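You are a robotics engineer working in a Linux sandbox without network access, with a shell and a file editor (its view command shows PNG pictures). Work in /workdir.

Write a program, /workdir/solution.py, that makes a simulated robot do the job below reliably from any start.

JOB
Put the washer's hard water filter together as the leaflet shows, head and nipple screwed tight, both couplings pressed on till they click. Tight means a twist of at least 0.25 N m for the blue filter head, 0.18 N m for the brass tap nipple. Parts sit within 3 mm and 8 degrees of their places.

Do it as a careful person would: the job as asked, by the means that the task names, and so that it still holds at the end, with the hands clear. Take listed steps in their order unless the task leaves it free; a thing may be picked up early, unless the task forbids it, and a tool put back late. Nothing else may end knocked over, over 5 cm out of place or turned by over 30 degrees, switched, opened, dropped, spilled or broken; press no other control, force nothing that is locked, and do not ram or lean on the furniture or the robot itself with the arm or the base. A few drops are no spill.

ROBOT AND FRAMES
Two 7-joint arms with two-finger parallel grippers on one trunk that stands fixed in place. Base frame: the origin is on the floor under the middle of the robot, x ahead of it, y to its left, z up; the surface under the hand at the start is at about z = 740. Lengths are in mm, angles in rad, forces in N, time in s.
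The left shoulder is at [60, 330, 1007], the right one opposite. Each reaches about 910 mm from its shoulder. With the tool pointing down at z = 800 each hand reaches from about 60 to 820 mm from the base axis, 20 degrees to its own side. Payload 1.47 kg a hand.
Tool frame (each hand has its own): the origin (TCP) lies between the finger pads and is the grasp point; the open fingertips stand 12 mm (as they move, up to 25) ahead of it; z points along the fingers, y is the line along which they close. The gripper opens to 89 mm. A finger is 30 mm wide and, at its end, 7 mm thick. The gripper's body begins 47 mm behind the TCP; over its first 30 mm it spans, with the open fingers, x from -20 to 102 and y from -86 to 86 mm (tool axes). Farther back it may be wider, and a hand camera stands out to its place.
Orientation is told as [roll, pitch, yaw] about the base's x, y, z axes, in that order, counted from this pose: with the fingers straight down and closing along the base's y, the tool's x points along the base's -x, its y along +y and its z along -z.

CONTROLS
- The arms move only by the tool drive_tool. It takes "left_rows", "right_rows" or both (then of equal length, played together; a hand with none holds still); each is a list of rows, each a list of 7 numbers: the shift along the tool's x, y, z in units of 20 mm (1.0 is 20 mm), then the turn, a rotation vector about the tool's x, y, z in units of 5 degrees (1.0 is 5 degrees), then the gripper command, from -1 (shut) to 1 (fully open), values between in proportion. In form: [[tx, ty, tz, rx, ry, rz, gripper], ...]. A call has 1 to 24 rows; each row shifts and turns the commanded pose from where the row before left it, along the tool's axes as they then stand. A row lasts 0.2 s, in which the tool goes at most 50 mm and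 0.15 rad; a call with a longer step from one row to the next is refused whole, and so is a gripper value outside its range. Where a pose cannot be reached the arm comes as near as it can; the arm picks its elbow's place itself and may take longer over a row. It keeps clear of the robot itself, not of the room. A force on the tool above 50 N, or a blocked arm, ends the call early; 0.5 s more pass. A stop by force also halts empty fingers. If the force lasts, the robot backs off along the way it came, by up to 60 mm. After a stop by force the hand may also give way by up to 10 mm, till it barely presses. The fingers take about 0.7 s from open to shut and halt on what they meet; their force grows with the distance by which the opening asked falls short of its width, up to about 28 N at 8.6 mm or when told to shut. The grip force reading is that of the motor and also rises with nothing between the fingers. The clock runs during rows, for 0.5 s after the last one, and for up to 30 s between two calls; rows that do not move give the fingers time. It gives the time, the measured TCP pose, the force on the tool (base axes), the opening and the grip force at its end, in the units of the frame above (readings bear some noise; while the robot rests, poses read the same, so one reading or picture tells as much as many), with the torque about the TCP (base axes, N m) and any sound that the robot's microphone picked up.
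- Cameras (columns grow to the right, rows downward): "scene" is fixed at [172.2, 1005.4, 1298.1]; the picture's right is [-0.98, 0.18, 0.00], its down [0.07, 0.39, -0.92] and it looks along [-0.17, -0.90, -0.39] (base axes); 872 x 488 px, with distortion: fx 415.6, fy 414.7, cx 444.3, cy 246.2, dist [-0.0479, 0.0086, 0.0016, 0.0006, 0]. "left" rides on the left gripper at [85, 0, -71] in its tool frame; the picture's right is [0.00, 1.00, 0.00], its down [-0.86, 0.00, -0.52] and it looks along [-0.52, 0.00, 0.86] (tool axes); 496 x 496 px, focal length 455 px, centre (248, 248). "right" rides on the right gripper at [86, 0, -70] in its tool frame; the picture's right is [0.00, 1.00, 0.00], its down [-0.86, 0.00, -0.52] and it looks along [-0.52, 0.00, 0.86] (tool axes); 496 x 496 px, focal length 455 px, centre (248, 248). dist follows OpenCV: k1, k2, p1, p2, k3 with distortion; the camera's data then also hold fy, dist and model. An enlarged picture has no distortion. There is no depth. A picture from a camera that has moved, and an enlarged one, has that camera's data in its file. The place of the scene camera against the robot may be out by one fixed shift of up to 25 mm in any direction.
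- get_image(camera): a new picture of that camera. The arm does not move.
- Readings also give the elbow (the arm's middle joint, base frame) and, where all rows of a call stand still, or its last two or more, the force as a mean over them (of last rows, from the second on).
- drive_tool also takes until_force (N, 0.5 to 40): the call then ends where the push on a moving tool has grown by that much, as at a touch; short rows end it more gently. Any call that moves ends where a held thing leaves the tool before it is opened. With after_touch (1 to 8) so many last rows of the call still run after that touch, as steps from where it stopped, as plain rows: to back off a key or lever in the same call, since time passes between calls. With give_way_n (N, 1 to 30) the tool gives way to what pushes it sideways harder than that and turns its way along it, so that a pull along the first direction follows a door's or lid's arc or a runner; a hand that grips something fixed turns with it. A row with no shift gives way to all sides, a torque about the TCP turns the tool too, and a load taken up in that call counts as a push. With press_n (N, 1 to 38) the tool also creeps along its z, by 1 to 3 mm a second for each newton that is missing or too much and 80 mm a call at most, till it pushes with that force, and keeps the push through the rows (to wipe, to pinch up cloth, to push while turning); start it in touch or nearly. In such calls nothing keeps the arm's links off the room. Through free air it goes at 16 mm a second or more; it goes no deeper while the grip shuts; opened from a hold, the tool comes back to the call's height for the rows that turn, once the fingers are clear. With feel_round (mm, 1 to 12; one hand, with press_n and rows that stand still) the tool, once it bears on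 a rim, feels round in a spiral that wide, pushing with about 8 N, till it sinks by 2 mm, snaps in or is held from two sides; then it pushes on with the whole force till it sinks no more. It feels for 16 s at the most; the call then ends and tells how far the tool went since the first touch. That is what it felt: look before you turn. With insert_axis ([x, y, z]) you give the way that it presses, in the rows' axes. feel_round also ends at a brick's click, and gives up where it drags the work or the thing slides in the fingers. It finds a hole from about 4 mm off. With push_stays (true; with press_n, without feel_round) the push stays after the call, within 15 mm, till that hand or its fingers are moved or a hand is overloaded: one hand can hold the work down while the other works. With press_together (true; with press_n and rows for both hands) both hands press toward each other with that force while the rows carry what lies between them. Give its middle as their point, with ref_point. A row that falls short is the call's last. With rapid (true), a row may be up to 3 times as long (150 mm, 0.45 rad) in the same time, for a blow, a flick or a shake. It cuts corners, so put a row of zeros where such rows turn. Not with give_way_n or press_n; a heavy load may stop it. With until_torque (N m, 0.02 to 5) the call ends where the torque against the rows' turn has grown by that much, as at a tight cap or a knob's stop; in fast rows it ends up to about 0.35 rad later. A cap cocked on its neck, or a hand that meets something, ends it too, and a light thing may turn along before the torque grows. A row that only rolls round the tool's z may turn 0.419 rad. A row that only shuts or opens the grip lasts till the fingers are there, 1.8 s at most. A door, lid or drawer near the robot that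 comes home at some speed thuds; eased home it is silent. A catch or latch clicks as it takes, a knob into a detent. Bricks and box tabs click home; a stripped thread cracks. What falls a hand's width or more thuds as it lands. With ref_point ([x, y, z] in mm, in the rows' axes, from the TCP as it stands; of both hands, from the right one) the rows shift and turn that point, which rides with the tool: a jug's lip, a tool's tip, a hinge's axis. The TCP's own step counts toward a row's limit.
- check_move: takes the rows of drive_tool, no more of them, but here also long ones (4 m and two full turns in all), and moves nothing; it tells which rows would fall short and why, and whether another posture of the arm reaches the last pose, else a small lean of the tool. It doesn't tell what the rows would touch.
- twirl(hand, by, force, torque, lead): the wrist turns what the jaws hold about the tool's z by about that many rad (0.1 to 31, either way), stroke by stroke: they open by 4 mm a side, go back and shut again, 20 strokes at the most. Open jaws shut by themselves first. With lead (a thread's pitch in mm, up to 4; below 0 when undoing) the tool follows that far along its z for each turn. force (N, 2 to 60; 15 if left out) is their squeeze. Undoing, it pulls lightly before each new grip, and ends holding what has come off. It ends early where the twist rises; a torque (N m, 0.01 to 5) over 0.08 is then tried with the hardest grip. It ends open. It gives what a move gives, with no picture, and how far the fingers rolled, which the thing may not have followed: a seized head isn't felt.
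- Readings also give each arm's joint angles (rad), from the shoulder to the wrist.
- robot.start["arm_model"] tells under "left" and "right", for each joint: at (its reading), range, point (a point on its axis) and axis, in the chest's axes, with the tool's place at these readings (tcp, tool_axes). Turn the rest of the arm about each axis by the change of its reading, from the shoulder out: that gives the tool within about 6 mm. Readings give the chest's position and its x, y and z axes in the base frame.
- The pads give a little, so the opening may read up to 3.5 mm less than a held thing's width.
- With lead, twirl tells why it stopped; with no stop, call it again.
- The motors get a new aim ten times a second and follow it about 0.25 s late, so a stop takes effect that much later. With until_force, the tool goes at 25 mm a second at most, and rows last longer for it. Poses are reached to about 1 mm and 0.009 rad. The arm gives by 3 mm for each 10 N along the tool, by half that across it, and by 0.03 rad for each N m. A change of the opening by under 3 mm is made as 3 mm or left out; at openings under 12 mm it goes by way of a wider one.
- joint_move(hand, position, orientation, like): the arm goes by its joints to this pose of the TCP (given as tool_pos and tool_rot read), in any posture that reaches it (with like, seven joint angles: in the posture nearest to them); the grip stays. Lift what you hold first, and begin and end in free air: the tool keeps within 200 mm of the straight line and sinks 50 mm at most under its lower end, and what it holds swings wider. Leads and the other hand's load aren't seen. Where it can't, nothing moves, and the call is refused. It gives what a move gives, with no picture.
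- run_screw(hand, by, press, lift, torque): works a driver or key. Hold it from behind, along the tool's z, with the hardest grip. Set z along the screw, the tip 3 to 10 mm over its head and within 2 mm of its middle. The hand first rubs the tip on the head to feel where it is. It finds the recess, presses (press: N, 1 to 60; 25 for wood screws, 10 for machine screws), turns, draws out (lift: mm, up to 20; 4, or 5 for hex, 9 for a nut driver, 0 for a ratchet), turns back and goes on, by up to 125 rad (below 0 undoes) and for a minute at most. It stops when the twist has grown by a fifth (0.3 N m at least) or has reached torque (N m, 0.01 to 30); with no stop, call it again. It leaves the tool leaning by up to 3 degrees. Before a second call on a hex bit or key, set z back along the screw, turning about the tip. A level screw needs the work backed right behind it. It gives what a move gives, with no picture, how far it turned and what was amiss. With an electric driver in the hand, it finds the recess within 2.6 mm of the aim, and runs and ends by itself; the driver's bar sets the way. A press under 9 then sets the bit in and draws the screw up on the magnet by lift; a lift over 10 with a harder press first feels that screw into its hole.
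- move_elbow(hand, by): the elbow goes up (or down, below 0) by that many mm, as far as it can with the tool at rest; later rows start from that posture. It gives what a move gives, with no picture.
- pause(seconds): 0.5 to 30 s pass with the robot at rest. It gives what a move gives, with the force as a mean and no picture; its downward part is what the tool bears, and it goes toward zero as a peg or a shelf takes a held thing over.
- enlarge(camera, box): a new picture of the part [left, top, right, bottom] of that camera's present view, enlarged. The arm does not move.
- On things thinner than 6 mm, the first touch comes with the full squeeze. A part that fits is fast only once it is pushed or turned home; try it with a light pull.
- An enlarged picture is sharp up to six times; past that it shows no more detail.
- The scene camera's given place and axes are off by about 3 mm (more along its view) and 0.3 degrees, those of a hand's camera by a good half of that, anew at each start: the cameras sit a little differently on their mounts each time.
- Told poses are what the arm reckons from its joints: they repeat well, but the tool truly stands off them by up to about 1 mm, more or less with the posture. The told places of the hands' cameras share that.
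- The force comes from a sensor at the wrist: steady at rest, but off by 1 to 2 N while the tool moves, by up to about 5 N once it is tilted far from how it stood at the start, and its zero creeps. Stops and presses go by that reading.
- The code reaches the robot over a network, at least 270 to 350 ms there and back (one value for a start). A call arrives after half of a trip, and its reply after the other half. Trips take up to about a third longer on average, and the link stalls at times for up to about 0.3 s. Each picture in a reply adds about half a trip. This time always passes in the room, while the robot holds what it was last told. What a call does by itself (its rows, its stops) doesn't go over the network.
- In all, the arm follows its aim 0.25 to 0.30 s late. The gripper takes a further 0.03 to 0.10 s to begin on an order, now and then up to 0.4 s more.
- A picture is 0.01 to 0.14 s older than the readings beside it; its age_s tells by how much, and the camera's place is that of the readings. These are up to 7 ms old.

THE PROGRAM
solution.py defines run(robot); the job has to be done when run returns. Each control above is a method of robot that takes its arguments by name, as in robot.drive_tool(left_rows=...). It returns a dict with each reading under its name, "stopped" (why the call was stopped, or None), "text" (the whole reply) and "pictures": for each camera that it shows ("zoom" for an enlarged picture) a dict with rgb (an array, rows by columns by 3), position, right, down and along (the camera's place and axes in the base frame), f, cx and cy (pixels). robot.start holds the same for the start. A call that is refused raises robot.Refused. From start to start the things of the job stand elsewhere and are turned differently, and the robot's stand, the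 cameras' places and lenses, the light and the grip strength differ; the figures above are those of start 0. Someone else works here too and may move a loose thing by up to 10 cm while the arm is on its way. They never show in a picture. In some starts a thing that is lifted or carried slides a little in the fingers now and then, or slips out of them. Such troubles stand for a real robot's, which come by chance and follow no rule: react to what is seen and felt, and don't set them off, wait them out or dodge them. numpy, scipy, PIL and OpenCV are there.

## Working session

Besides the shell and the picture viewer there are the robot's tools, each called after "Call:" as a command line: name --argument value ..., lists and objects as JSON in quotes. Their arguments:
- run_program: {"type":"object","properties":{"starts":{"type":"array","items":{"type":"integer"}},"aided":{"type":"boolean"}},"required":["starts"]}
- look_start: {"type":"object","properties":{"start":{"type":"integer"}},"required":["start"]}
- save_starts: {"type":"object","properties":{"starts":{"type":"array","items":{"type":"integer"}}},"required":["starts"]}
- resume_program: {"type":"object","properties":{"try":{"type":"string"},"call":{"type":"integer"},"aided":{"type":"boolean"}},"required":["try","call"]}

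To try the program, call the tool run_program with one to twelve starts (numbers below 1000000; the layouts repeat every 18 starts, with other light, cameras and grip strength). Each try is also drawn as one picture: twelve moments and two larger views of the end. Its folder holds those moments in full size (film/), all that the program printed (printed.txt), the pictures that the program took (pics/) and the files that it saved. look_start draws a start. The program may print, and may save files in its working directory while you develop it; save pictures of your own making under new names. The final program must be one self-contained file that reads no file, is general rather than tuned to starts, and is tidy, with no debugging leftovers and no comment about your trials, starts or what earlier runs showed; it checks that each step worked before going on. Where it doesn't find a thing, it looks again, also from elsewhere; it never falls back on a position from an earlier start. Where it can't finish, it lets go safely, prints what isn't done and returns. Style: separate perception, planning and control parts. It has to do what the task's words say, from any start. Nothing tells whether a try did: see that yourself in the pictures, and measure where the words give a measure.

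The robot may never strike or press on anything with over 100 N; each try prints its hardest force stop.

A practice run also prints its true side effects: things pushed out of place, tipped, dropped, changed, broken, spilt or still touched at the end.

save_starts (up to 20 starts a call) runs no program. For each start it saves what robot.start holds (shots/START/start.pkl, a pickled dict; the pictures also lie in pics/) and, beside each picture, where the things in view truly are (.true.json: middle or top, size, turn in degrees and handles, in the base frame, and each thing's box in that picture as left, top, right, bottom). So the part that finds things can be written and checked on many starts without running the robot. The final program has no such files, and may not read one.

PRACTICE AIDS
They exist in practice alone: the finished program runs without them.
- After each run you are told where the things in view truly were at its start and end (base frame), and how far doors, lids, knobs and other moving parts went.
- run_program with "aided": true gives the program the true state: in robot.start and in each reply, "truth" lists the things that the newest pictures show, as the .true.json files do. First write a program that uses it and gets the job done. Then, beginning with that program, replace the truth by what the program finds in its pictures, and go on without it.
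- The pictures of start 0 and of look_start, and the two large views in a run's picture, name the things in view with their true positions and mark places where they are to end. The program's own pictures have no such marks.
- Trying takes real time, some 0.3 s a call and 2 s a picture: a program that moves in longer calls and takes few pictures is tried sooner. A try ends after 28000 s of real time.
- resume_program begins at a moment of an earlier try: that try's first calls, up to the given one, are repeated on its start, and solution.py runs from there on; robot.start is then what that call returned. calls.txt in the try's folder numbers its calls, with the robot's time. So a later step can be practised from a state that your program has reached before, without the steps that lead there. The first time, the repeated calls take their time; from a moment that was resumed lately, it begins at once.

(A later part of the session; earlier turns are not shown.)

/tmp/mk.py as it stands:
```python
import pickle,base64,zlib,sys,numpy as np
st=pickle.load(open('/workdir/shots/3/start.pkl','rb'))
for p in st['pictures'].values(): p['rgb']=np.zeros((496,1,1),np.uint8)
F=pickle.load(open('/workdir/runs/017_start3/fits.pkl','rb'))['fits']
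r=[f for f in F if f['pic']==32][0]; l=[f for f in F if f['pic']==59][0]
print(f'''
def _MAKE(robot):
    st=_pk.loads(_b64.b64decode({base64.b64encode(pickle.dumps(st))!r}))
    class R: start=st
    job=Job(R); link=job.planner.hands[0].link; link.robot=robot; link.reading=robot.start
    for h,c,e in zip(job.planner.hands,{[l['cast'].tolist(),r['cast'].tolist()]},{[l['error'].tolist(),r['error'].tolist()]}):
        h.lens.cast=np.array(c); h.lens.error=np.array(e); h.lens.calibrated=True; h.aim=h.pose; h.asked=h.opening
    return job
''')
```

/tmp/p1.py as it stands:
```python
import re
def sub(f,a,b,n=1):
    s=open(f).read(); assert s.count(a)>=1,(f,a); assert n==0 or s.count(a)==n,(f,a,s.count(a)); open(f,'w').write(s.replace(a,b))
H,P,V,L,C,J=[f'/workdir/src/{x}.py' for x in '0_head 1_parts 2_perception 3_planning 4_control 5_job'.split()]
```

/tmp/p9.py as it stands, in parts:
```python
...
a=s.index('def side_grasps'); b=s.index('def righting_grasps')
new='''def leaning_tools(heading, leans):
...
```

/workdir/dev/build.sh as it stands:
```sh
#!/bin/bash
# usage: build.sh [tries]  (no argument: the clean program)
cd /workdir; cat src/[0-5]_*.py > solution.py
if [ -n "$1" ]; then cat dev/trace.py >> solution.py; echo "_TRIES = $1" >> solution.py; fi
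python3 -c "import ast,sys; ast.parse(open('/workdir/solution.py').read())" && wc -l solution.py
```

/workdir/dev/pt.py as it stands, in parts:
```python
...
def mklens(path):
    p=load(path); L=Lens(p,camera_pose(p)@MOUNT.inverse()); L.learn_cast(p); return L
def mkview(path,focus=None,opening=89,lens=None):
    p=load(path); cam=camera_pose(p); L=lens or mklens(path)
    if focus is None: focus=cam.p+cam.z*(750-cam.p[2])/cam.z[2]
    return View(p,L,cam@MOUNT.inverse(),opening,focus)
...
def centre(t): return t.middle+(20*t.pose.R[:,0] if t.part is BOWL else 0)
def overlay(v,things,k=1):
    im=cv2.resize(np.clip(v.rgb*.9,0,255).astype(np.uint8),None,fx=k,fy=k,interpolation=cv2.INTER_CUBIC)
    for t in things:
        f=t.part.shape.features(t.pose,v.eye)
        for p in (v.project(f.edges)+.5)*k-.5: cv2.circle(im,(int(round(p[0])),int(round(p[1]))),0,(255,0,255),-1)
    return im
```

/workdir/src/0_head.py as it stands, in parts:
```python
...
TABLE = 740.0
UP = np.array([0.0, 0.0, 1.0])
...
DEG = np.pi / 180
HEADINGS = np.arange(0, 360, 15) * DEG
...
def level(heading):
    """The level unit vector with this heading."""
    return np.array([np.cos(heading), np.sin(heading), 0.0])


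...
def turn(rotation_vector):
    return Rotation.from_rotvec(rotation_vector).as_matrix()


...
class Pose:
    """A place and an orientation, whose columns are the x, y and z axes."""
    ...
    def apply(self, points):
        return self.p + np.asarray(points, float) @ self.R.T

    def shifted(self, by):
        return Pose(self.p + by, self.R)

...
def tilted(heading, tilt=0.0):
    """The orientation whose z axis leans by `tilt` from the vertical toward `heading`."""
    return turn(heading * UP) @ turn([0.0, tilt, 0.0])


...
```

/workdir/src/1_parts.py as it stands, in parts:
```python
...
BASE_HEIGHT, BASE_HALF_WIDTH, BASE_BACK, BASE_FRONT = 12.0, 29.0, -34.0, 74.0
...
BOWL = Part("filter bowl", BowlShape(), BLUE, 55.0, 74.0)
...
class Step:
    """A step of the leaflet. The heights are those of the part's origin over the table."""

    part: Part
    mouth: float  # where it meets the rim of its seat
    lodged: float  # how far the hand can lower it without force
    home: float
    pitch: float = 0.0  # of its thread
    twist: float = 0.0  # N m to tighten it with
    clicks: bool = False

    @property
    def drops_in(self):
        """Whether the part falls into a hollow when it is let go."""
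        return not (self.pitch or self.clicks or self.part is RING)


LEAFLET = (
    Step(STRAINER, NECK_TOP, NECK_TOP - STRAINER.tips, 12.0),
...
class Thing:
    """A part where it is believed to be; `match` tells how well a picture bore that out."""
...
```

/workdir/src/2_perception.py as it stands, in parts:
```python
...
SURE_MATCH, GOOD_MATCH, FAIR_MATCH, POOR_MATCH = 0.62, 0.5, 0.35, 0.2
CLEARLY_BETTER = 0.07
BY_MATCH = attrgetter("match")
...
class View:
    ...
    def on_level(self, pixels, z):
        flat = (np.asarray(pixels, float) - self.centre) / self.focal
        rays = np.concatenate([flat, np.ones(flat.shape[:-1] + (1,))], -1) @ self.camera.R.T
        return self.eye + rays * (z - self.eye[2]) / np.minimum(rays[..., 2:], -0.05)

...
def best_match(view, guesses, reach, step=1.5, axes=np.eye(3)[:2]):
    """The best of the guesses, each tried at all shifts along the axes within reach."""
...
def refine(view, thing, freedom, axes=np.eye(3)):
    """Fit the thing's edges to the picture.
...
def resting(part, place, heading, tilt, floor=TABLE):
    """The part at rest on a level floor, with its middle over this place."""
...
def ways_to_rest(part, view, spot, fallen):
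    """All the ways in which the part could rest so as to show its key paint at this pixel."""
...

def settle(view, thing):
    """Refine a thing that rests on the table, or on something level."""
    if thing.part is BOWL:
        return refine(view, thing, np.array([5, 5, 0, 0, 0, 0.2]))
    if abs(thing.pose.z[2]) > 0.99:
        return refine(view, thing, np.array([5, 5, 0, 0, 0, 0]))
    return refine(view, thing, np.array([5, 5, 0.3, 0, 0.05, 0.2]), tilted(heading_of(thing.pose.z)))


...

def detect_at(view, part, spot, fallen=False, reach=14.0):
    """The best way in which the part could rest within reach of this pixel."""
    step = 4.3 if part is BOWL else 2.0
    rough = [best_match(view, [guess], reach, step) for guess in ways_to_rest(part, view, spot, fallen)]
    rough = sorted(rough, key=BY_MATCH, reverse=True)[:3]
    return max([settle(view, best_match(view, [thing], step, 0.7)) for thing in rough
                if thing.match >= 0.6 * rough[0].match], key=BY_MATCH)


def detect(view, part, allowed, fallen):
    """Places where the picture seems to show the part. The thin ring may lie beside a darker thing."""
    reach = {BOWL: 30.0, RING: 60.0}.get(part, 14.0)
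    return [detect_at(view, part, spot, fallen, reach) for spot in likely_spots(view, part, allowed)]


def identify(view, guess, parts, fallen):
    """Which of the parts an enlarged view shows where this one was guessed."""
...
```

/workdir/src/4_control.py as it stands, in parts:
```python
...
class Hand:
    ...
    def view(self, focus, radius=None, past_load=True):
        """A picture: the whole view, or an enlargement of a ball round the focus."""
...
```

Call:
run_program --starts '[300,301,302,303,304,305,306,307,308,309,310,311]'

```text
start 300: the program ran to its end; ended at 900 s after 382 calls; force stops 0; side effects: none; picture: runs/053_start300/film.png
truly, at the start (base frame, mm): clear filter bowl middle [508.0, -300.0, 791.0], turned 99.0 degrees; steel strainer middle [556.0, 55.0, 746.0], turned -25.0 degrees; white pleated cartridge middle [455.0, 23.0, 758.0], turned 173.0 degrees; green divider middle [439.0, -47.0, 746.0], turned -24.0 degrees; orange descaler cartridge middle [659.0, -246.0, 753.0], turned 178.0 degrees; black sealing ring middle [558.0, -87.0, 755.0], turned -94.0 degrees; red screen washer middle [376.0, -409.0, 747.0], turned -71.0 degrees; blue filter head middle [488.0, -448.0, 755.0], turned -47.0 degrees; brass tap nipple middle [609.0, -510.0, 754.0], turned 134.0 degrees; yellow hose coupling middle [519.0, -174.0, 752.0], turned 111.0 degrees; grey hose coupling middle [433.0, -114.0, 752.0], turned -65.0 degrees; wooden ring rest middle [558.0, -87.0, 746.0], turned -94.0 degrees; leaflet middle [810.0, -171.0, 873.0], turned -90.0 degrees
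truly, at the end (base frame, mm): clear filter bowl middle [449.0, 160.0, 791.0], turned 74.0 degrees; steel strainer middle [444.0, 141.0, 758.0], turned -20.0 degrees; white pleated cartridge middle [444.0, 141.0, 782.0], turned 169.0 degrees; green divider middle [444.0, 140.0, 806.0], turned -25.0 degrees; orange descaler cartridge middle [444.0, 141.0, 825.0], turned 177.0 degrees; black sealing ring middle [445.0, 141.0, 828.0], turned -84.0 degrees; yellow hose coupling middle [444.0, 141.0, 898.0], turned -74.0 degrees; grey hose coupling middle [459.0, 194.0, 775.0], turned -60.0 degrees
The filter is put together.

start 301: the program ran to its end; ended at 1201 s after 522 calls; force stops 0; side effects: none; picture: runs/053_start301/film.png
truly, at the start (base frame, mm): clear filter bowl middle [562.0, -154.0, 791.0], turned 52.0 degrees; steel strainer middle [626.0, 74.0, 746.0], turned 143.0 degrees; white pleated cartridge middle [524.0, 90.0, 758.0], turned -138.0 degrees; green divider middle [354.0, 16.0, 746.0], turned 86.0 degrees; orange descaler cartridge middle [349.0, -229.0, 753.0], turned 37.0 degrees; black sealing ring middle [554.0, -28.0, 755.0], turned -115.0 degrees; red screen washer middle [564.0, -266.0, 747.0], turned 65.0 degrees; blue filter head middle [396.0, -52.0, 755.0], turned -176.0 degrees; brass tap nipple middle [480.0, -402.0, 754.0], turned 15.0 degrees; yellow hose coupling middle [685.0, -410.0, 752.0], turned 24.0 degrees; grey hose coupling middle [580.0, -359.0, 752.0], turned -119.0 degrees; wooden ring rest middle [554.0, -28.0, 746.0], turned -115.0 degrees
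truly, at the end (base frame, mm): clear filter bowl middle [407.0, 138.0, 791.0], turned 65.0 degrees; steel strainer middle [398.0, 119.0, 758.0], turned 148.0 degrees; white pleated cartridge middle [398.0, 120.0, 782.0], turned -142.0 degrees; green divider middle [398.0, 120.0, 806.0], turned 66.0 degrees; orange descaler cartridge middle [398.0, 120.0, 825.0], turned 25.0 degrees; black sealing ring middle [398.0, 120.0, 828.0], turned -118.0 degrees; blue filter head middle [398.0, 120.0, 846.0], turned -179.0 degrees; brass tap nipple middle [398.0, 120.0, 872.0], turned -110.0 degrees; yellow hose coupling middle [398.0, 120.0, 898.0], turned -36.0 degrees; grey hose coupling middle [422.0, 170.0, 775.0], turned -85.0 degrees
Trying again: the filter bowl has slipped.
Trying again: the steel strainer is not on its seat.
Trying again: the steel strainer is not where it was.
Trying again: the tap nipple has slipped.
The filter is put together.

start 302: the program ran to its end; ended at 1055 s after 483 calls; force stops 0; side effects: none; picture: runs/053_start302/film.png
truly, at the start (base frame, mm): clear filter bowl middle [363.0, -96.0, 791.0], turned -15.0 degrees; steel strainer middle [439.0, -242.0, 746.0], turned -74.0 degrees; white pleated cartridge middle [355.0, -5.0, 758.0], turned 7.0 degrees; green divider middle [508.0, -163.0, 746.0], turned -20.0 degrees; orange descaler cartridge middle [482.0, -54.0, 753.0], turned -169.0 degrees; black sealing ring middle [630.0, 86.0, 755.0], turned -117.0 degrees; red screen washer middle [582.0, -204.0, 747.0], turned -148.0 degrees; blue filter head middle [627.0, -280.0, 755.0], turned -86.0 degrees; brass tap nipple middle [608.0, -106.0, 754.0], turned -15.0 degrees; yellow hose coupling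 middle [335.0, -396.0, 752.0], turned -118.0 degrees; grey hose coupling middle [370.0, -199.0, 752.0], turned 150.0 degrees; wooden ring rest middle [630.0, 86.0, 746.0], turned -117.0 degrees; white guide roller middle [590.0, 420.0, 748.0], turned -90.0 degrees; leaflet middle [811.0, -72.0, 873.0], turned -94.0 degrees
truly, at the end (base frame, mm): clear filter bowl middle [452.0, 97.0, 791.0], turned 75.0 degrees; steel strainer middle [447.0, 78.0, 758.0], turned -72.0 degrees; white pleated cartridge middle [447.0, 78.0, 782.0], turned 4.0 degrees; green divider middle [447.0, 77.0, 806.0], turned -13.0 degrees; orange descaler cartridge middle [447.0, 77.0, 825.0], turned -170.0 degrees; black sealing ring middle [447.0, 77.0, 828.0], turned -112.0 degrees; blue filter head middle [447.0, 77.0, 846.0], turned -98.0 degrees; brass tap nipple middle [447.0, 77.0, 872.0], turned -97.0 degrees; grey hose coupling middle [461.0, 132.0, 775.0], turned 30.0 degrees
Trying again: no clear way for the left hand.
Trying again: no clear way for the left hand.
The filter is put together.

start 303: the program ran to its end; ended at 979 s after 430 calls; force stops 0; side effects: none; picture: runs/053_start303/film.png
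truly, at the start (base frame, mm): clear filter bowl middle [563.0, -153.0, 791.0], turned 83.0 degrees; steel strainer middle [388.0, -145.0, 746.0], turned 91.0 degrees; white pleated cartridge middle [531.0, 224.0, 758.0], turned 39.0 degrees; green divider middle [407.0, -210.0, 746.0], turned -133.0 degrees; orange descaler cartridge middle [652.0, -81.0, 753.0], turned -39.0 degrees; black sealing ring middle [646.0, 10.0, 755.0], turned -61.0 degrees; red screen washer middle [510.0, -366.0, 747.0], turned 88.0 degrees; blue filter head middle [425.0, -47.0, 755.0], turned -168.0 degrees; brass tap nipple middle [640.0, -240.0, 754.0], turned -24.0 degrees; yellow hose coupling middle [506.0, -305.0, 752.0], turned -113.0 degrees; grey hose coupling middle [645.0, -316.0, 752.0], turned -40.0 degrees; wooden ring rest middle [646.0, 10.0, 746.0], turned -61.0 degrees; leaflet middle [864.0, -77.0, 873.0], turned -93.0 degrees
truly, at the end (base frame, mm): clear filter bowl middle [445.0, 102.0, 791.0], turned 74.0 degrees; steel strainer middle [439.0, 83.0, 758.0], turned 86.0 degrees; white pleated cartridge middle [439.0, 83.0, 782.0], turned 34.0 degrees; green divider middle [439.0, 83.0, 806.0], turned -137.0 degrees; orange descaler cartridge middle [439.0, 83.0, 825.0], turned -41.0 degrees; black sealing ring middle [439.0, 83.0, 828.0], turned -61.0 degrees; blue filter head middle [439.0, 83.0, 846.0], turned -177.0 degrees; grey hose coupling middle [455.0, 137.0, 775.0], turned -2.0 degrees
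The filter is put together.

start 304: the program ran to its end; ended at 924 s after 421 calls; force stops 0; side effects: none; picture: runs/053_start304/film.png
truly, at the start (base frame, mm): clear filter bowl middle [569.0, -373.0, 791.0], turned -110.0 degrees; steel strainer middle [374.0, -199.0, 746.0], turned 130.0 degrees; white pleated cartridge middle [378.0, 74.0, 758.0], turned -22.0 degrees; green divider middle [295.0, -79.0, 746.0], turned -161.0 degrees; orange descaler cartridge middle [486.0, -158.0, 753.0], turned -66.0 degrees; black sealing ring middle [480.0, 33.0, 755.0], turned -94.0 degrees; red screen washer middle [356.0, -317.0, 747.0], turned -84.0 degrees; blue filter head middle [421.0, -69.0, 755.0], turned 68.0 degrees; brass tap nipple middle [282.0, -387.0, 754.0], turned -13.0 degrees; yellow hose coupling middle [440.0, -272.0, 752.0], turned -65.0 degrees; grey hose coupling middle [528.0, -52.0, 752.0], turned -144.0 degrees; wooden ring rest middle [480.0, 33.0, 746.0], turned -94.0 degrees; leaflet middle [795.0, -67.0, 873.0], turned -77.0 degrees
truly, at the end (base frame, mm): clear filter bowl middle [350.0, 204.0, 791.0], turned 75.0 degrees; steel strainer middle [345.0, 185.0, 758.0], turned 77.0 degrees; white pleated cartridge middle [345.0, 185.0, 782.0], turned -25.0 degrees; green divider middle [345.0, 185.0, 806.0], turned -166.0 degrees; orange descaler cartridge middle [346.0, 184.0, 825.0], turned -65.0 degrees; black sealing ring middle [345.0, 184.0, 828.0], turned -105.0 degrees; blue filter head middle [345.0, 184.0, 846.0], turned 56.0 degrees; grey hose coupling middle [359.0, 238.0, 775.0], turned -29.0 degrees; white guide roller middle [540.0, 520.0, 748.0], turned -90.0 degrees; white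 guide roller middle [540.0, 470.0, 748.0], turned -90.0 degrees; white guide roller middle [540.0, 420.0, 748.0], turned -90.0 degrees
Trying again: no clear way for the right hand.
The filter is put together.

start 305: the program ran to its end; ended at 886 s after 396 calls; force stops 0; side effects: none; picture: runs/053_start305/film.png
truly, at the start (base frame, mm): clear filter bowl middle [402.0, -53.0, 791.0], turned -22.0 degrees; steel strainer middle [407.0, -203.0, 746.0], turned -70.0 degrees; white pleated cartridge middle [397.0, 179.0, 758.0], turned 128.0 degrees; green divider middle [495.0, 106.0, 746.0], turned 16.0 degrees; orange descaler cartridge middle [634.0, -99.0, 753.0], turned -28.0 degrees; black sealing ring middle [583.0, 34.0, 755.0], turned -98.0 degrees; red screen washer middle [604.0, -272.0, 747.0], turned -65.0 degrees; blue filter head middle [527.0, -402.0, 755.0], turned 49.0 degrees; brass tap nipple middle [476.0, -263.0, 754.0], turned -26.0 degrees; yellow hose coupling middle [557.0, -186.0, 752.0], turned 151.0 degrees; grey hose coupling middle [556.0, -114.0, 752.0], turned -76.0 degrees; wooden ring rest middle [583.0, 34.0, 746.0], turned -98.0 degrees
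truly, at the end (base frame, mm): clear filter bowl middle [441.0, -23.0, 791.0], turned 74.0 degrees; steel strainer middle [436.0, -42.0, 758.0], turned -82.0 degrees; white pleated cartridge middle [435.0, -42.0, 782.0], turned 132.0 degrees; green divider middle [435.0, -42.0, 806.0], turned 16.0 degrees; orange descaler cartridge middle [435.0, -41.0, 825.0], turned -31.0 degrees; black sealing ring middle [436.0, -42.0, 828.0], turned -103.0 degrees; blue filter head middle [436.0, -42.0, 846.0], turned 35.0 degrees; brass tap nipple middle [436.0, -42.0, 872.0], turned 104.0 degrees; yellow hose coupling middle [436.0, -42.0, 898.0], turned 88.0 degrees; grey hose coupling middle [451.0, 12.0, 775.0], turned 147.0 degrees
The filter is put together.

start 306: the program ran to its end; ended at 1102 s after 473 calls; force stops 0; side effects: none; picture: runs/053_start306/film.png
truly, at the start (base frame, mm): clear filter bowl middle [519.0, -184.0, 791.0], turned 158.0 degrees; steel strainer middle [378.0, -144.0, 746.0], turned 96.0 degrees; white pleated cartridge middle [436.0, -304.0, 758.0], turned -18.0 degrees; green divider middle [726.0, 39.0, 746.0], turned 150.0 degrees; orange descaler cartridge middle [394.0, 39.0, 753.0], turned -152.0 degrees; black sealing ring middle [543.0, -73.0, 755.0], turned -83.0 degrees; red screen washer middle [549.0, -495.0, 747.0], turned 160.0 degrees; blue filter head middle [634.0, -202.0, 755.0], turned -14.0 degrees; brass tap nipple middle [356.0, -380.0, 754.0], turned 145.0 degrees; yellow hose coupling middle [373.0, -299.0, 752.0], turned -140.0 degrees; grey hose coupling middle [439.0, -394.0, 752.0], turned -134.0 degrees; wooden ring rest middle [543.0, -73.0, 746.0], turned -83.0 degrees
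truly, at the end (base frame, mm): clear filter bowl middle [525.0, -122.0, 801.0], turned 129.0 degrees; white pleated cartridge middle [436.0, -304.0, 758.0], turned -18.0 degrees; green divider middle [726.0, 39.0, 746.0], turned 150.0 degrees; orange descaler cartridge middle [394.0, 39.0, 753.0], turned -152.0 degrees; black sealing ring middle [533.0, -58.0, 759.0], turned -78.0 degrees; blue filter head middle [634.0, -202.0, 755.0], turned -14.0 degrees; brass tap nipple middle [356.0, -380.0, 754.0], turned 145.0 degrees; yellow hose coupling middle [373.0, -299.0, 752.0], turned -140.0 degrees; grey hose coupling middle [439.0, -394.0, 752.0], turned -134.0 degrees
Trying again: the filter bowl has slipped.
Trying again: the filter bowl is nowhere to be seen.
Trying again: the filter bowl is nowhere to be seen.
Trying again: the filter bowl is nowhere to be seen.
Trying again: the filter bowl is nowhere to be seen.
Trying again: the filter bowl is nowhere to be seen.
Trying again: the filter bowl is nowhere to be seen.
Trying again: the filter bowl is nowhere to be seen.
Trying again: the filter bowl is nowhere to be seen.
Trying again: the filter bowl is nowhere to be seen.
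Trying again: the filter bowl is nowhere to be seen.
Trying again: the filter bowl is nowhere to be seen.
Giving up: too many tries.
Not fitted: steel strainer, white cartridge, green divider, orange cartridge, sealing ring, filter head, screen washer, tap nipple, yellow coupling, grey coupling.

start 307: the program ran to its end; ended at 976 s after 429 calls; force stops 0; side effects: none; picture: runs/053_start307/film.png
truly, at the start (base frame, mm): clear filter bowl middle [410.0, -29.0, 791.0], turned 119.0 degrees; steel strainer middle [657.0, -140.0, 746.0], turned -144.0 degrees; white pleated cartridge middle [466.0, 210.0, 758.0], turned -83.0 degrees; green divider middle [405.0, -309.0, 746.0], turned -61.0 degrees; orange descaler cartridge middle [448.0, 105.0, 753.0], turned 14.0 degrees; black sealing ring middle [554.0, 54.0, 755.0], turned -90.0 degrees; red screen washer middle [561.0, -92.0, 747.0], turned -81.0 degrees; blue filter head middle [521.0, -156.0, 755.0], turned -173.0 degrees; brass tap nipple middle [390.0, -167.0, 754.0], turned -122.0 degrees; yellow hose coupling middle [489.0, -326.0, 752.0], turned -106.0 degrees; grey hose coupling middle [615.0, -241.0, 752.0], turned -144.0 degrees; wooden ring rest middle [554.0, 54.0, 746.0], turned -90.0 degrees; leaflet middle [835.0, -89.0, 873.0], turned -93.0 degrees
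truly, at the end (base frame, mm): clear filter bowl middle [426.0, -23.0, 791.0], turned 75.0 degrees; steel strainer middle [421.0, -42.0, 758.0], turned -156.0 degrees; white pleated cartridge middle [421.0, -42.0, 782.0], turned -79.0 degrees; green divider middle [421.0, -42.0, 806.0], turned -63.0 degrees; orange descaler cartridge middle [421.0, -42.0, 825.0], turned 13.0 degrees; black sealing ring middle [421.0, -42.0, 828.0], turned -89.0 degrees; blue filter head middle [421.0, -42.0, 846.0], turned 179.0 degrees; grey hose coupling middle [435.0, 12.0, 775.0], turned -180.0 degrees
Trying again: the fingers missed the white cartridge.
Trying again: the white cartridge is not where it was.
The filter is put together.

start 308: the program ran to its end; ended at 882 s after 383 calls; force stops 0; side effects: none; picture: runs/053_start308/film.png
truly, at the start (base frame, mm): clear filter bowl middle [487.0, -245.0, 791.0], turned -97.0 degrees; steel strainer middle [621.0, -30.0, 746.0], turned 12.0 degrees; white pleated cartridge middle [395.0, 6.0, 758.0], turned 134.0 degrees; green divider middle [518.0, 36.0, 746.0], turned 99.0 degrees; orange descaler cartridge middle [634.0, 185.0, 753.0], turned 106.0 degrees; black sealing ring middle [610.0, 77.0, 755.0], turned -82.0 degrees; red screen washer middle [549.0, -69.0, 747.0], turned -42.0 degrees; blue filter head middle [678.0, -250.0, 755.0], turned -15.0 degrees; brass tap nipple middle [679.0, -73.0, 754.0], turned 85.0 degrees; yellow hose coupling middle [501.0, -346.0, 752.0], turned 24.0 degrees; grey hose coupling middle [394.0, -89.0, 752.0], turned 152.0 degrees; wooden ring rest middle [610.0, 77.0, 746.0], turned -82.0 degrees; white guide roller middle [640.0, 420.0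, 748.0], turned -90.0 degrees
truly, at the end (base frame, mm): clear filter bowl middle [445.0, 133.0, 791.0], turned 72.0 degrees; steel strainer middle [439.0, 113.0, 758.0], turned 22.0 degrees; white pleated cartridge middle [439.0, 114.0, 782.0], turned -157.0 degrees; green divider middle [439.0, 114.0, 806.0], turned 102.0 degrees; orange descaler cartridge middle [439.0, 113.0, 825.0], turned 101.0 degrees; black sealing ring middle [439.0, 113.0, 828.0], turned -80.0 degrees; red screen washer middle [439.0, 114.0, 857.0], turned -44.0 degrees; blue filter head middle [439.0, 114.0, 846.0], turned -24.0 degrees; brass tap nipple middle [439.0, 114.0, 872.0], turned -136.0 degrees; yellow hose coupling middle [439.0, 114.0, 898.0], turned 81.0 degrees; grey hose coupling middle [456.0, 167.0, 775.0], turned -63.0 degrees
Trying again: no clear way for the left hand.
Trying again: no clear way for the left hand.
The filter is put together.

start 309: the program ran to its end; ended at 977 s after 431 calls; force stops 0; side effects: none; picture: runs/053_start309/film.png
truly, at the start (base frame, mm): clear filter bowl middle [427.0, -189.0, 791.0], turned 178.0 degrees; steel strainer middle [597.0, -159.0, 746.0], turned -6.0 degrees; white pleated cartridge middle [421.0, 139.0, 758.0], turned 92.0 degrees; green divider middle [458.0, 62.0, 746.0], turned -132.0 degrees; orange descaler cartridge middle [541.0, 236.0, 753.0], turned -10.0 degrees; black sealing ring middle [571.0, 31.0, 755.0], turned -74.0 degrees; red screen washer middle [475.0, -271.0, 747.0], turned -19.0 degrees; blue filter head middle [404.0, -81.0, 755.0], turned -97.0 degrees; brass tap nipple middle [616.0, -211.0, 754.0], turned 177.0 degrees; yellow hose coupling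 middle [438.0, -383.0, 752.0], turned 170.0 degrees; grey hose coupling middle [586.0, -359.0, 752.0], turned -152.0 degrees; wooden ring rest middle [571.0, 31.0, 746.0], turned -74.0 degrees
truly, at the end (base frame, mm): clear filter bowl middle [370.0, 41.0, 791.0], turned 77.0 degrees; steel strainer middle [366.0, 21.0, 758.0], turned 7.0 degrees; white pleated cartridge middle [365.0, 21.0, 782.0], turned 90.0 degrees; green divider middle [366.0, 22.0, 806.0], turned -128.0 degrees; orange descaler cartridge middle [366.0, 22.0, 825.0], turned -11.0 degrees; black sealing ring middle [366.0, 21.0, 828.0], turned -75.0 degrees; blue filter head middle [366.0, 21.0, 846.0], turned -110.0 degrees; grey hose coupling middle [378.0, 76.0, 775.0], turned 32.0 degrees
Trying again: the tap nipple is not where it was.
The filter is put together.

start 310: the program ran to its end; ended at 1155 s after 508 calls; force stops 0; side effects: none; picture: runs/053_start310/film.png
truly, at the start (base frame, mm): clear filter bowl middle [603.0, -294.0, 791.0], turned -89.0 degrees; steel strainer middle [609.0, -168.0, 746.0], turned 10.0 degrees; white pleated cartridge middle [487.0, -291.0, 758.0], turned -59.0 degrees; green divider middle [670.0, -218.0, 746.0], turned -1.0 degrees; orange descaler cartridge middle [504.0, -206.0, 753.0], turned 176.0 degrees; black sealing ring middle [652.0, -1.0, 755.0], turned -69.0 degrees; red screen washer middle [693.0, -492.0, 747.0], turned 164.0 degrees; blue filter head middle [510.0, -437.0, 755.0], turned 42.0 degrees; brass tap nipple middle [756.0, -292.0, 754.0], turned -52.0 degrees; yellow hose coupling middle [476.0, -41.0, 752.0], turned 95.0 degrees; grey hose coupling middle [517.0, -141.0, 752.0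], turned -164.0 degrees; wooden ring rest middle [652.0, -1.0, 746.0], turned -69.0 degrees
truly, at the end (base frame, mm): clear filter bowl middle [532.0, 81.0, 791.0], turned 75.0 degrees; steel strainer middle [527.0, 62.0, 758.0], turned -8.0 degrees; white pleated cartridge middle [528.0, 62.0, 782.0], turned -61.0 degrees; green divider middle [528.0, 62.0, 806.0], turned -1.0 degrees; orange descaler cartridge middle [528.0, 62.0, 825.0], turned 179.0 degrees; black sealing ring middle [527.0, 62.0, 828.0], turned -70.0 degrees; blue filter head middle [527.0, 62.0, 846.0], turned -82.0 degrees; brass tap nipple middle [527.0, 62.0, 872.0], turned -40.0 degrees; yellow hose coupling middle [527.0, 62.0, 898.0], turned 78.0 degrees; grey hose coupling middle [542.0, 116.0, 775.0], turned -101.0 degrees
Trying again: the filter head has slipped.
Trying again: the filter head has slipped.
The filter is put together.

start 311: the program ran to its end; ended at 924 s after 400 calls; force stops 0; side effects: none; picture: runs/053_start311/film.png
truly, at the start (base frame, mm): clear filter bowl middle [700.0, -211.0, 791.0], turned -115.0 degrees; steel strainer middle [650.0, 156.0, 746.0], turned -124.0 degrees; white pleated cartridge middle [703.0, 90.0, 758.0], turned 7.0 degrees; green divider middle [539.0, -118.0, 746.0], turned -80.0 degrees; orange descaler cartridge middle [646.0, 245.0, 753.0], turned -144.0 degrees; black sealing ring middle [754.0, -6.0, 755.0], turned -72.0 degrees; red screen washer middle [563.0, -385.0, 747.0], turned 87.0 degrees; blue filter head middle [615.0, -41.0, 755.0], turned 134.0 degrees; brass tap nipple middle [500.0, -218.0, 754.0], turned 157.0 degrees; yellow hose coupling middle [605.0, -133.0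, 752.0], turned -81.0 degrees; grey hose coupling middle [603.0, -428.0, 752.0], turned -145.0 degrees; wooden ring rest middle [754.0, -6.0, 746.0], turned -72.0 degrees
truly, at the end (base frame, mm): clear filter bowl middle [523.0, 61.0, 791.0], turned 72.0 degrees; steel strainer middle [517.0, 42.0, 758.0], turned -148.0 degrees; white pleated cartridge middle [517.0, 42.0, 782.0], turned 9.0 degrees; green divider middle [517.0, 42.0, 806.0], turned -87.0 degrees; orange descaler cartridge middle [517.0, 42.0, 825.0], turned -146.0 degrees; black sealing ring middle [518.0, 42.0, 828.0], turned -73.0 degrees; blue filter head middle [517.0, 42.0, 846.0], turned 118.0 degrees; brass tap nipple middle [517.0, 42.0, 872.0], turned 116.0 degrees; yellow hose coupling middle [517.0, 42.0, 898.0], turned 104.0 degrees; grey hose coupling middle [534.0, 95.0, 775.0], turned 68.0 degrees
The filter is put together.
```

```bash
cd /workdir; ls runs/053_start306/film; ls runs/053_start306/pics/*.png | head -40 | xargs -n1 basename | tr '\n' ' '; grep -n "" runs/053_start306/calls.txt | sed -n 28,50p | cut -c1-160
```

```text
00_0s.png
01_37s.png
02_79s.png
03_120s.png
04_178s.png
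05_254s.png
06_362s.png
07_509s.png
08_708s.png
09_831s.png
10_972s.png
11_1102s.png
000_left.png 000_right.png 000_scene.png 004_left.png 005_zoom.png 007_zoom.png 008_zoom.png 009_zoom.png 011_zoom.png 012_zoom.png 013_zoom.png 014_zoom.png 020_right.png 021_zoom.png 022_zoom.png 024_zoom.png 025_zoom.png 026_zoom.png 027_zoom.png 031_right.png 032_zoom.png 035_right.png 039_zoom.png 054_right.png 055_zoom.png 060_left.png 061_zoom.png 065_right.png 066_zoom.png 068_right.png 069_zoom.png 072_right.png 073_zoom.png 077_right.png 078_zoom.png 081_right.png 082_zoom.png 086_left.png 087_zoom.png 092_right.png 28:28 63.1 s drive_tool
29:29 66.1 s joint_move
30:30 66.5 s enlarge
31:31 68.1 s drive_tool
32:32 72.1 s drive_tool
33:33 73.7 s drive_tool
34:34 75.2 s drive_tool
35:35 76.5 s joint_move
36:36 78.8 s joint_move
37:37 80.3 s drive_tool
38:38 83.5 s drive_tool
39:39 85.2 s drive_tool
40:40 89.5 s joint_move
41:41 89.8 s get_image
42:42 91.1 s enlarge
43:43 94.1 s joint_move
44:44 96.9 s joint_move
45:45 97.2 s get_image
46:46 98.8 s enlarge
47:47 101.9 s joint_move
48:48 104.2 s joint_move
49:49 104.5 s get_image
50:50 106.0 s enlarge
```

```bash
cd /workdir; python3 - <<'E'
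from PIL import Image
d='runs/053_start306/pics/'
fs=['039_zoom','054_right','055_zoom','061_zoom','066_zoom','069_zoom']
S=Image.new('RGB',(1260,840))
for i,f in enumerate(fs): S.paste(Image.open(d+f+'.png').convert('RGB').resize((420,420)),(i%3*420,i//3*420))
S.save('/tmp/a.png')
E
```

```text
(no output)
```

View /tmp/a.png

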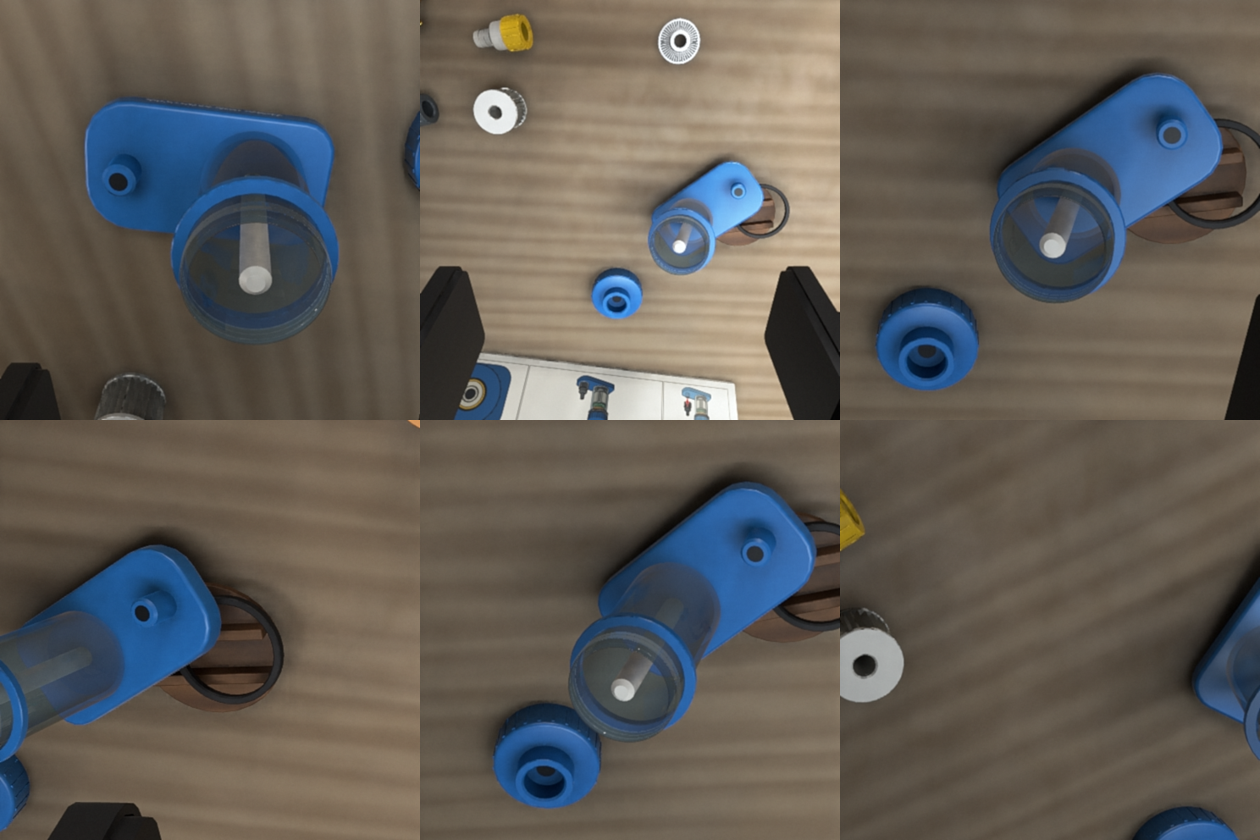

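```bash
cd /workdir; cat dev/pt.py | head -60; cat dev/mk.py; cat runs/053_start306/pics/054_right.json | head -c 900
```

```text
import json,glob,time,sys
from PIL import Image
for f in ('0_head','1_parts','2_perception'): exec(compile(open(f'/workdir/src/{f}.py').read(),f,'exec'))
np.set_printoptions(precision=2,suppress=True,linewidth=180)
def load(path):
    d=json.load(open(path.replace('.png','.json')))
    d={k:(np.array(v,float) if isinstance(v,list) else v) for k,v in d.items()}
    d['rgb']=np.array(Image.open(path).convert('RGB')); return d
_a=np.array([-.518,0,.855]); _a/=np.linalg.norm(_a); _r=np.array([0,1.,0])
MOUNT=Pose(np.array([85.,0,-71]),np.column_stack([_r,np.cross(_a,_r),_a]))
def mklens(path):
    p=load(path); L=Lens(p,camera_pose(p)@MOUNT.inverse()); L.learn_cast(p); return L
def mkview(path,focus=None,opening=89,lens=None):
    p=load(path); cam=camera_pose(p); L=lens or mklens(path)
    if focus is None: focus=cam.p+cam.z*(750-cam.p[2])/cam.z[2]
    return View(p,L,cam@MOUNT.inverse(),opening,focus)
TN={'steel strainer':STRAINER,'white pleated cartridge':WHITE_CARTRIDGE,'green divider':DIVIDER,'orange descaler cartridge':ORANGE_CARTRIDGE,'black sealing ring':RING,'blue filter head':HEAD,'red screen washer':WASHER,'brass tap nipple':NIPPLE,'yellow hose coupling':YELLOW_COUPLING,'grey hose coupling':GREY_COUPLING,'clear filter bowl':BOWL}
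def centre(t): return t.middle+(20*t.pose.R[:,0] if t.part is BOWL else 0)
def overlay(v,things,k=1):
    im=cv2.resize(np.clip(v.rgb*.9,0,255).astype(np.uint8),None,fx=k,fy=k,interpolation=cv2.INTER_CUBIC)
    for t in things:
        f=t.part.shape.features(t.pose,v.eye)
        for p in (v.project(f.edges)+.5)*k-.5: cv2.circle(im,(int(round(p[0])),int(round(p[1]))),0,(255,0,255),-1)
    return im
"""mk.py start done [tries] [exp.py]: build a program that resumes an untraced try after a fresh survey"""
import pickle,base64,sys,os,numpy as np
st=pickle.load(open(f'/workdir/shots/{sys.argv[1]}/start.pkl','rb'))
for p in st['pictures'].values(): p['rgb']=np.zeros((496,1,1),np.uint8)
os.system(f'/workdir/dev/build.sh {sys.argv[3] if len(sys.argv)>3 else 12}')
open('/workdir/solution.py','a').write(f'''
def _MAKE(robot):
    st=_pk.loads(_b64.b64decode({base64.b64encode(pickle.dumps(st))!r}))
    class R: start=st
    job=Job(R); link=job.planner.hands[0].link; link.robot=robot; link.reading=robot.start
    for h in job.planner.hands: h.aim=h.pose; h.asked=min(h.opening,89)
    job.done=list(LEAFLET[:{sys.argv[2]}]); job.world.fitted={{s.part:s.home for s in job.done}}
    job.world.fast={{s.part for s in job.done if s.pitch or s.clicks}}
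    sv=Scout.survey
    def survey(self):
        sv(self)
        for s in job.done: job.world.things.pop(s.part,None)
    Scout.survey=survey
    return job
'''+(open(sys.argv[4]).read() if len(sys.argv)>4 else ''))
{"position": [398.6, -188.4, 1116.0], "right": [0.0012, 1.0, -0.0023], "down": [0.9398, -0.0004, 0.3417], "along": [0.3417, -0.0026, -0.9398], "f": 455.4, "cx": 248.0, "cy": 248.0, "age_s": 0.101}
```

```bash
cd /workdir; cat > /tmp/p11.py <<'E'
exec(open('/tmp/p1.py').read())
sub(P,'''    @property
    def heading(self):''','''    @property
    def propped(self):
        """Whether this is the bowl with its base on some other thing."""
        return self.part is BOWL and (self.tilt > 3 * DEG or self.pose.p[2] > TABLE + 4)

    @property
    def heading(self):''')
sub(V,'''def settle(view, thing):
    """Refine a thing that rests on the table, or on something level."""
    if thing.part is BOWL:
        return refine(view, thing, np.array([5, 5, 0, 0, 0, 0.2]))
''','''def ways_to_be_propped(view, spot):
    """The bowl with one edge of its base on the table and the other on something, showing its deck at this pixel."""
    guesses = []
    for heading, pivot, tilt in product(HEADINGS, HEADINGS[::3], np.array([12, 24, 36]) * DEG):
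        axes = tilted(heading) @ turn(tilt * level(pivot))
        pose = Pose(UP * (TABLE - (BOWL.shape.rim @ axes[2]).min()), axes)
        deck = pose.apply([25, 0, BASE_HEIGHT])
        guesses.append(Thing(BOWL, pose.shifted(view.on_level(spot, deck[2]) - deck)))
    return guesses


def settle(view, thing):
    """Refine a thing in the ways that its support leaves free."""
    for _ in range(3):
        if thing.propped:
            thing = refine(view, thing, np.array([5, 5, 5, 0.1, 0.1, 0.1]))
    if thing.propped:
        return thing
    if thing.part is BOWL:
        return refine(view, resting(BOWL, thing.pose.p, thing.heading, 0.0), np.array([5, 5, 0, 0, 0, 0.2]))
''')
sub(V,'''def detect_at(view, part, spot, fallen=False, reach=14.0):
    """The best way in which the part could rest within reach of this pixel."""
    step = 4.3 if part is BOWL else 2.0
    rough = [best_match(view, [guess], reach, step) for guess in ways_to_rest(part, view, spot, fallen)]
    rough = sorted(rough, key=BY_MATCH, reverse=True)[:3]
    return max([settle(view, best_match(view, [thing], step, 0.7)) for thing in rough
                if thing.match >= 0.6 * rough[0].match], key=BY_MATCH)
''','''def best_settled(view, guesses, reach, finalists=3):
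    """The best of the guesses once each is shifted within reach and the likeliest are refined."""
    step = 4.3 if guesses[0].part is BOWL else 2.0
    rough = sorted((best_match(view, [guess], reach, step) for guess in guesses), key=BY_MATCH, reverse=True)
    return max([settle(view, best_match(view, [thing], step, 0.7)) for thing in rough[:finalists]
                if thing.match >= 0.6 * rough[0].match], key=BY_MATCH)


def detect_at(view, part, spot, fallen=False, reach=14.0):
    """The best way in which the part could rest within reach of this pixel."""
    seen = best_settled(view, ways_to_rest(part, view, spot, fallen), reach)
    if part is BOWL and fallen and seen.match < SURE_MATCH:
        propped = best_settled(view, ways_to_be_propped(view, spot), reach, 10)
        return propped if propped.match > seen.match + CLEARLY_BETTER else seen
    return seen
''')
E
python3 /tmp/p11.py; cat > /tmp/t306.py <<'E'
exec(open('/workdir/dev/pt.py').read())
d='/workdir/runs/053_start306/pics/'
L=mklens(d+'020_right.png'); ims=[]
for wide,zoom in (('054_right','055_zoom'),('065_right','066_zoom'),('068_right','069_zoom'),('072_right','073_zoom'),('060_left','061_zoom'),('020_right','021_zoom')):
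    v=mkview(d+wide+'.png',lens=L); t0=time.time()
    gs=detect(v,BOWL,lambda p:300<p[0]<740,True)
    for g in gs: print(wide,round(g.match,2),centre(g),round(g.tilt/DEG),round(g.heading/DEG),g.propped,f'{time.time()-t0:.0f}s')
    if not gs: continue
    g=max(gs,key=BY_MATCH)
    z=mkview(d+zoom+'.png',g.middle,lens=L); r=identify(z,g,[],True)
    print('   zoom',round(r.match,2),centre(r),round(r.tilt/DEG,1),round(r.heading/DEG),r.propped); ims.append(overlay(z,[r]))
Image.fromarray(np.hstack([cv2.resize(i,(400,400),interpolation=cv2.INTER_AREA) for i in ims[:3]])).save('/tmp/a.png')
E
python3 /tmp/t306.py
```

```text
054_right 0.74 [ 522.98 -123.53  796.52] 16 127 True 11s
054_right 0.54 [ 556.74 -169.35  813.11] 38 -45 True 11s
   zoom 0.77 [ 522.66 -123.62  796.52] 15.7 127 True
065_right 0.73 [ 527.11 -125.06  790.61] 15 123 True 10s
065_right 0.56 [ 569.5  -170.79  793.79] 34 -48 True 10s
   zoom 0.81 [ 523.84 -124.7   794.32] 15.7 127 True
068_right 0.37 [ 503.44 -151.16  791.  ] 0 -13 False 9s
068_right 0.42 [ 588.95 -215.68  791.  ] 0 13 False 9s
   zoom 0.32 [ 588.34 -216.4   791.  ] 0.0 13 False
072_right 0.7 [ 521.09 -125.68  803.96] 13 124 True 10s
072_right 0.47 [ 612.73 -208.12  789.25] 12 14 True 10s
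   zoom 0.7 [ 520.78 -125.44  803.96] 13.1 125 True
060_left 0.56 [ 518.75 -112.16  805.27] 23 124 True 5s
   zoom 0.56 [ 525.65 -119.12  796.97] 18.6 126 True
020_right 0.76 [ 514.04 -184.98  791.  ] 0 158 False 5s
020_right 0.52 [ 555.34 -191.99  819.33] 21 -1 True 5s
   zoom 0.0 [ 514.04 -184.98  791.  ] 0.0 158 False
```

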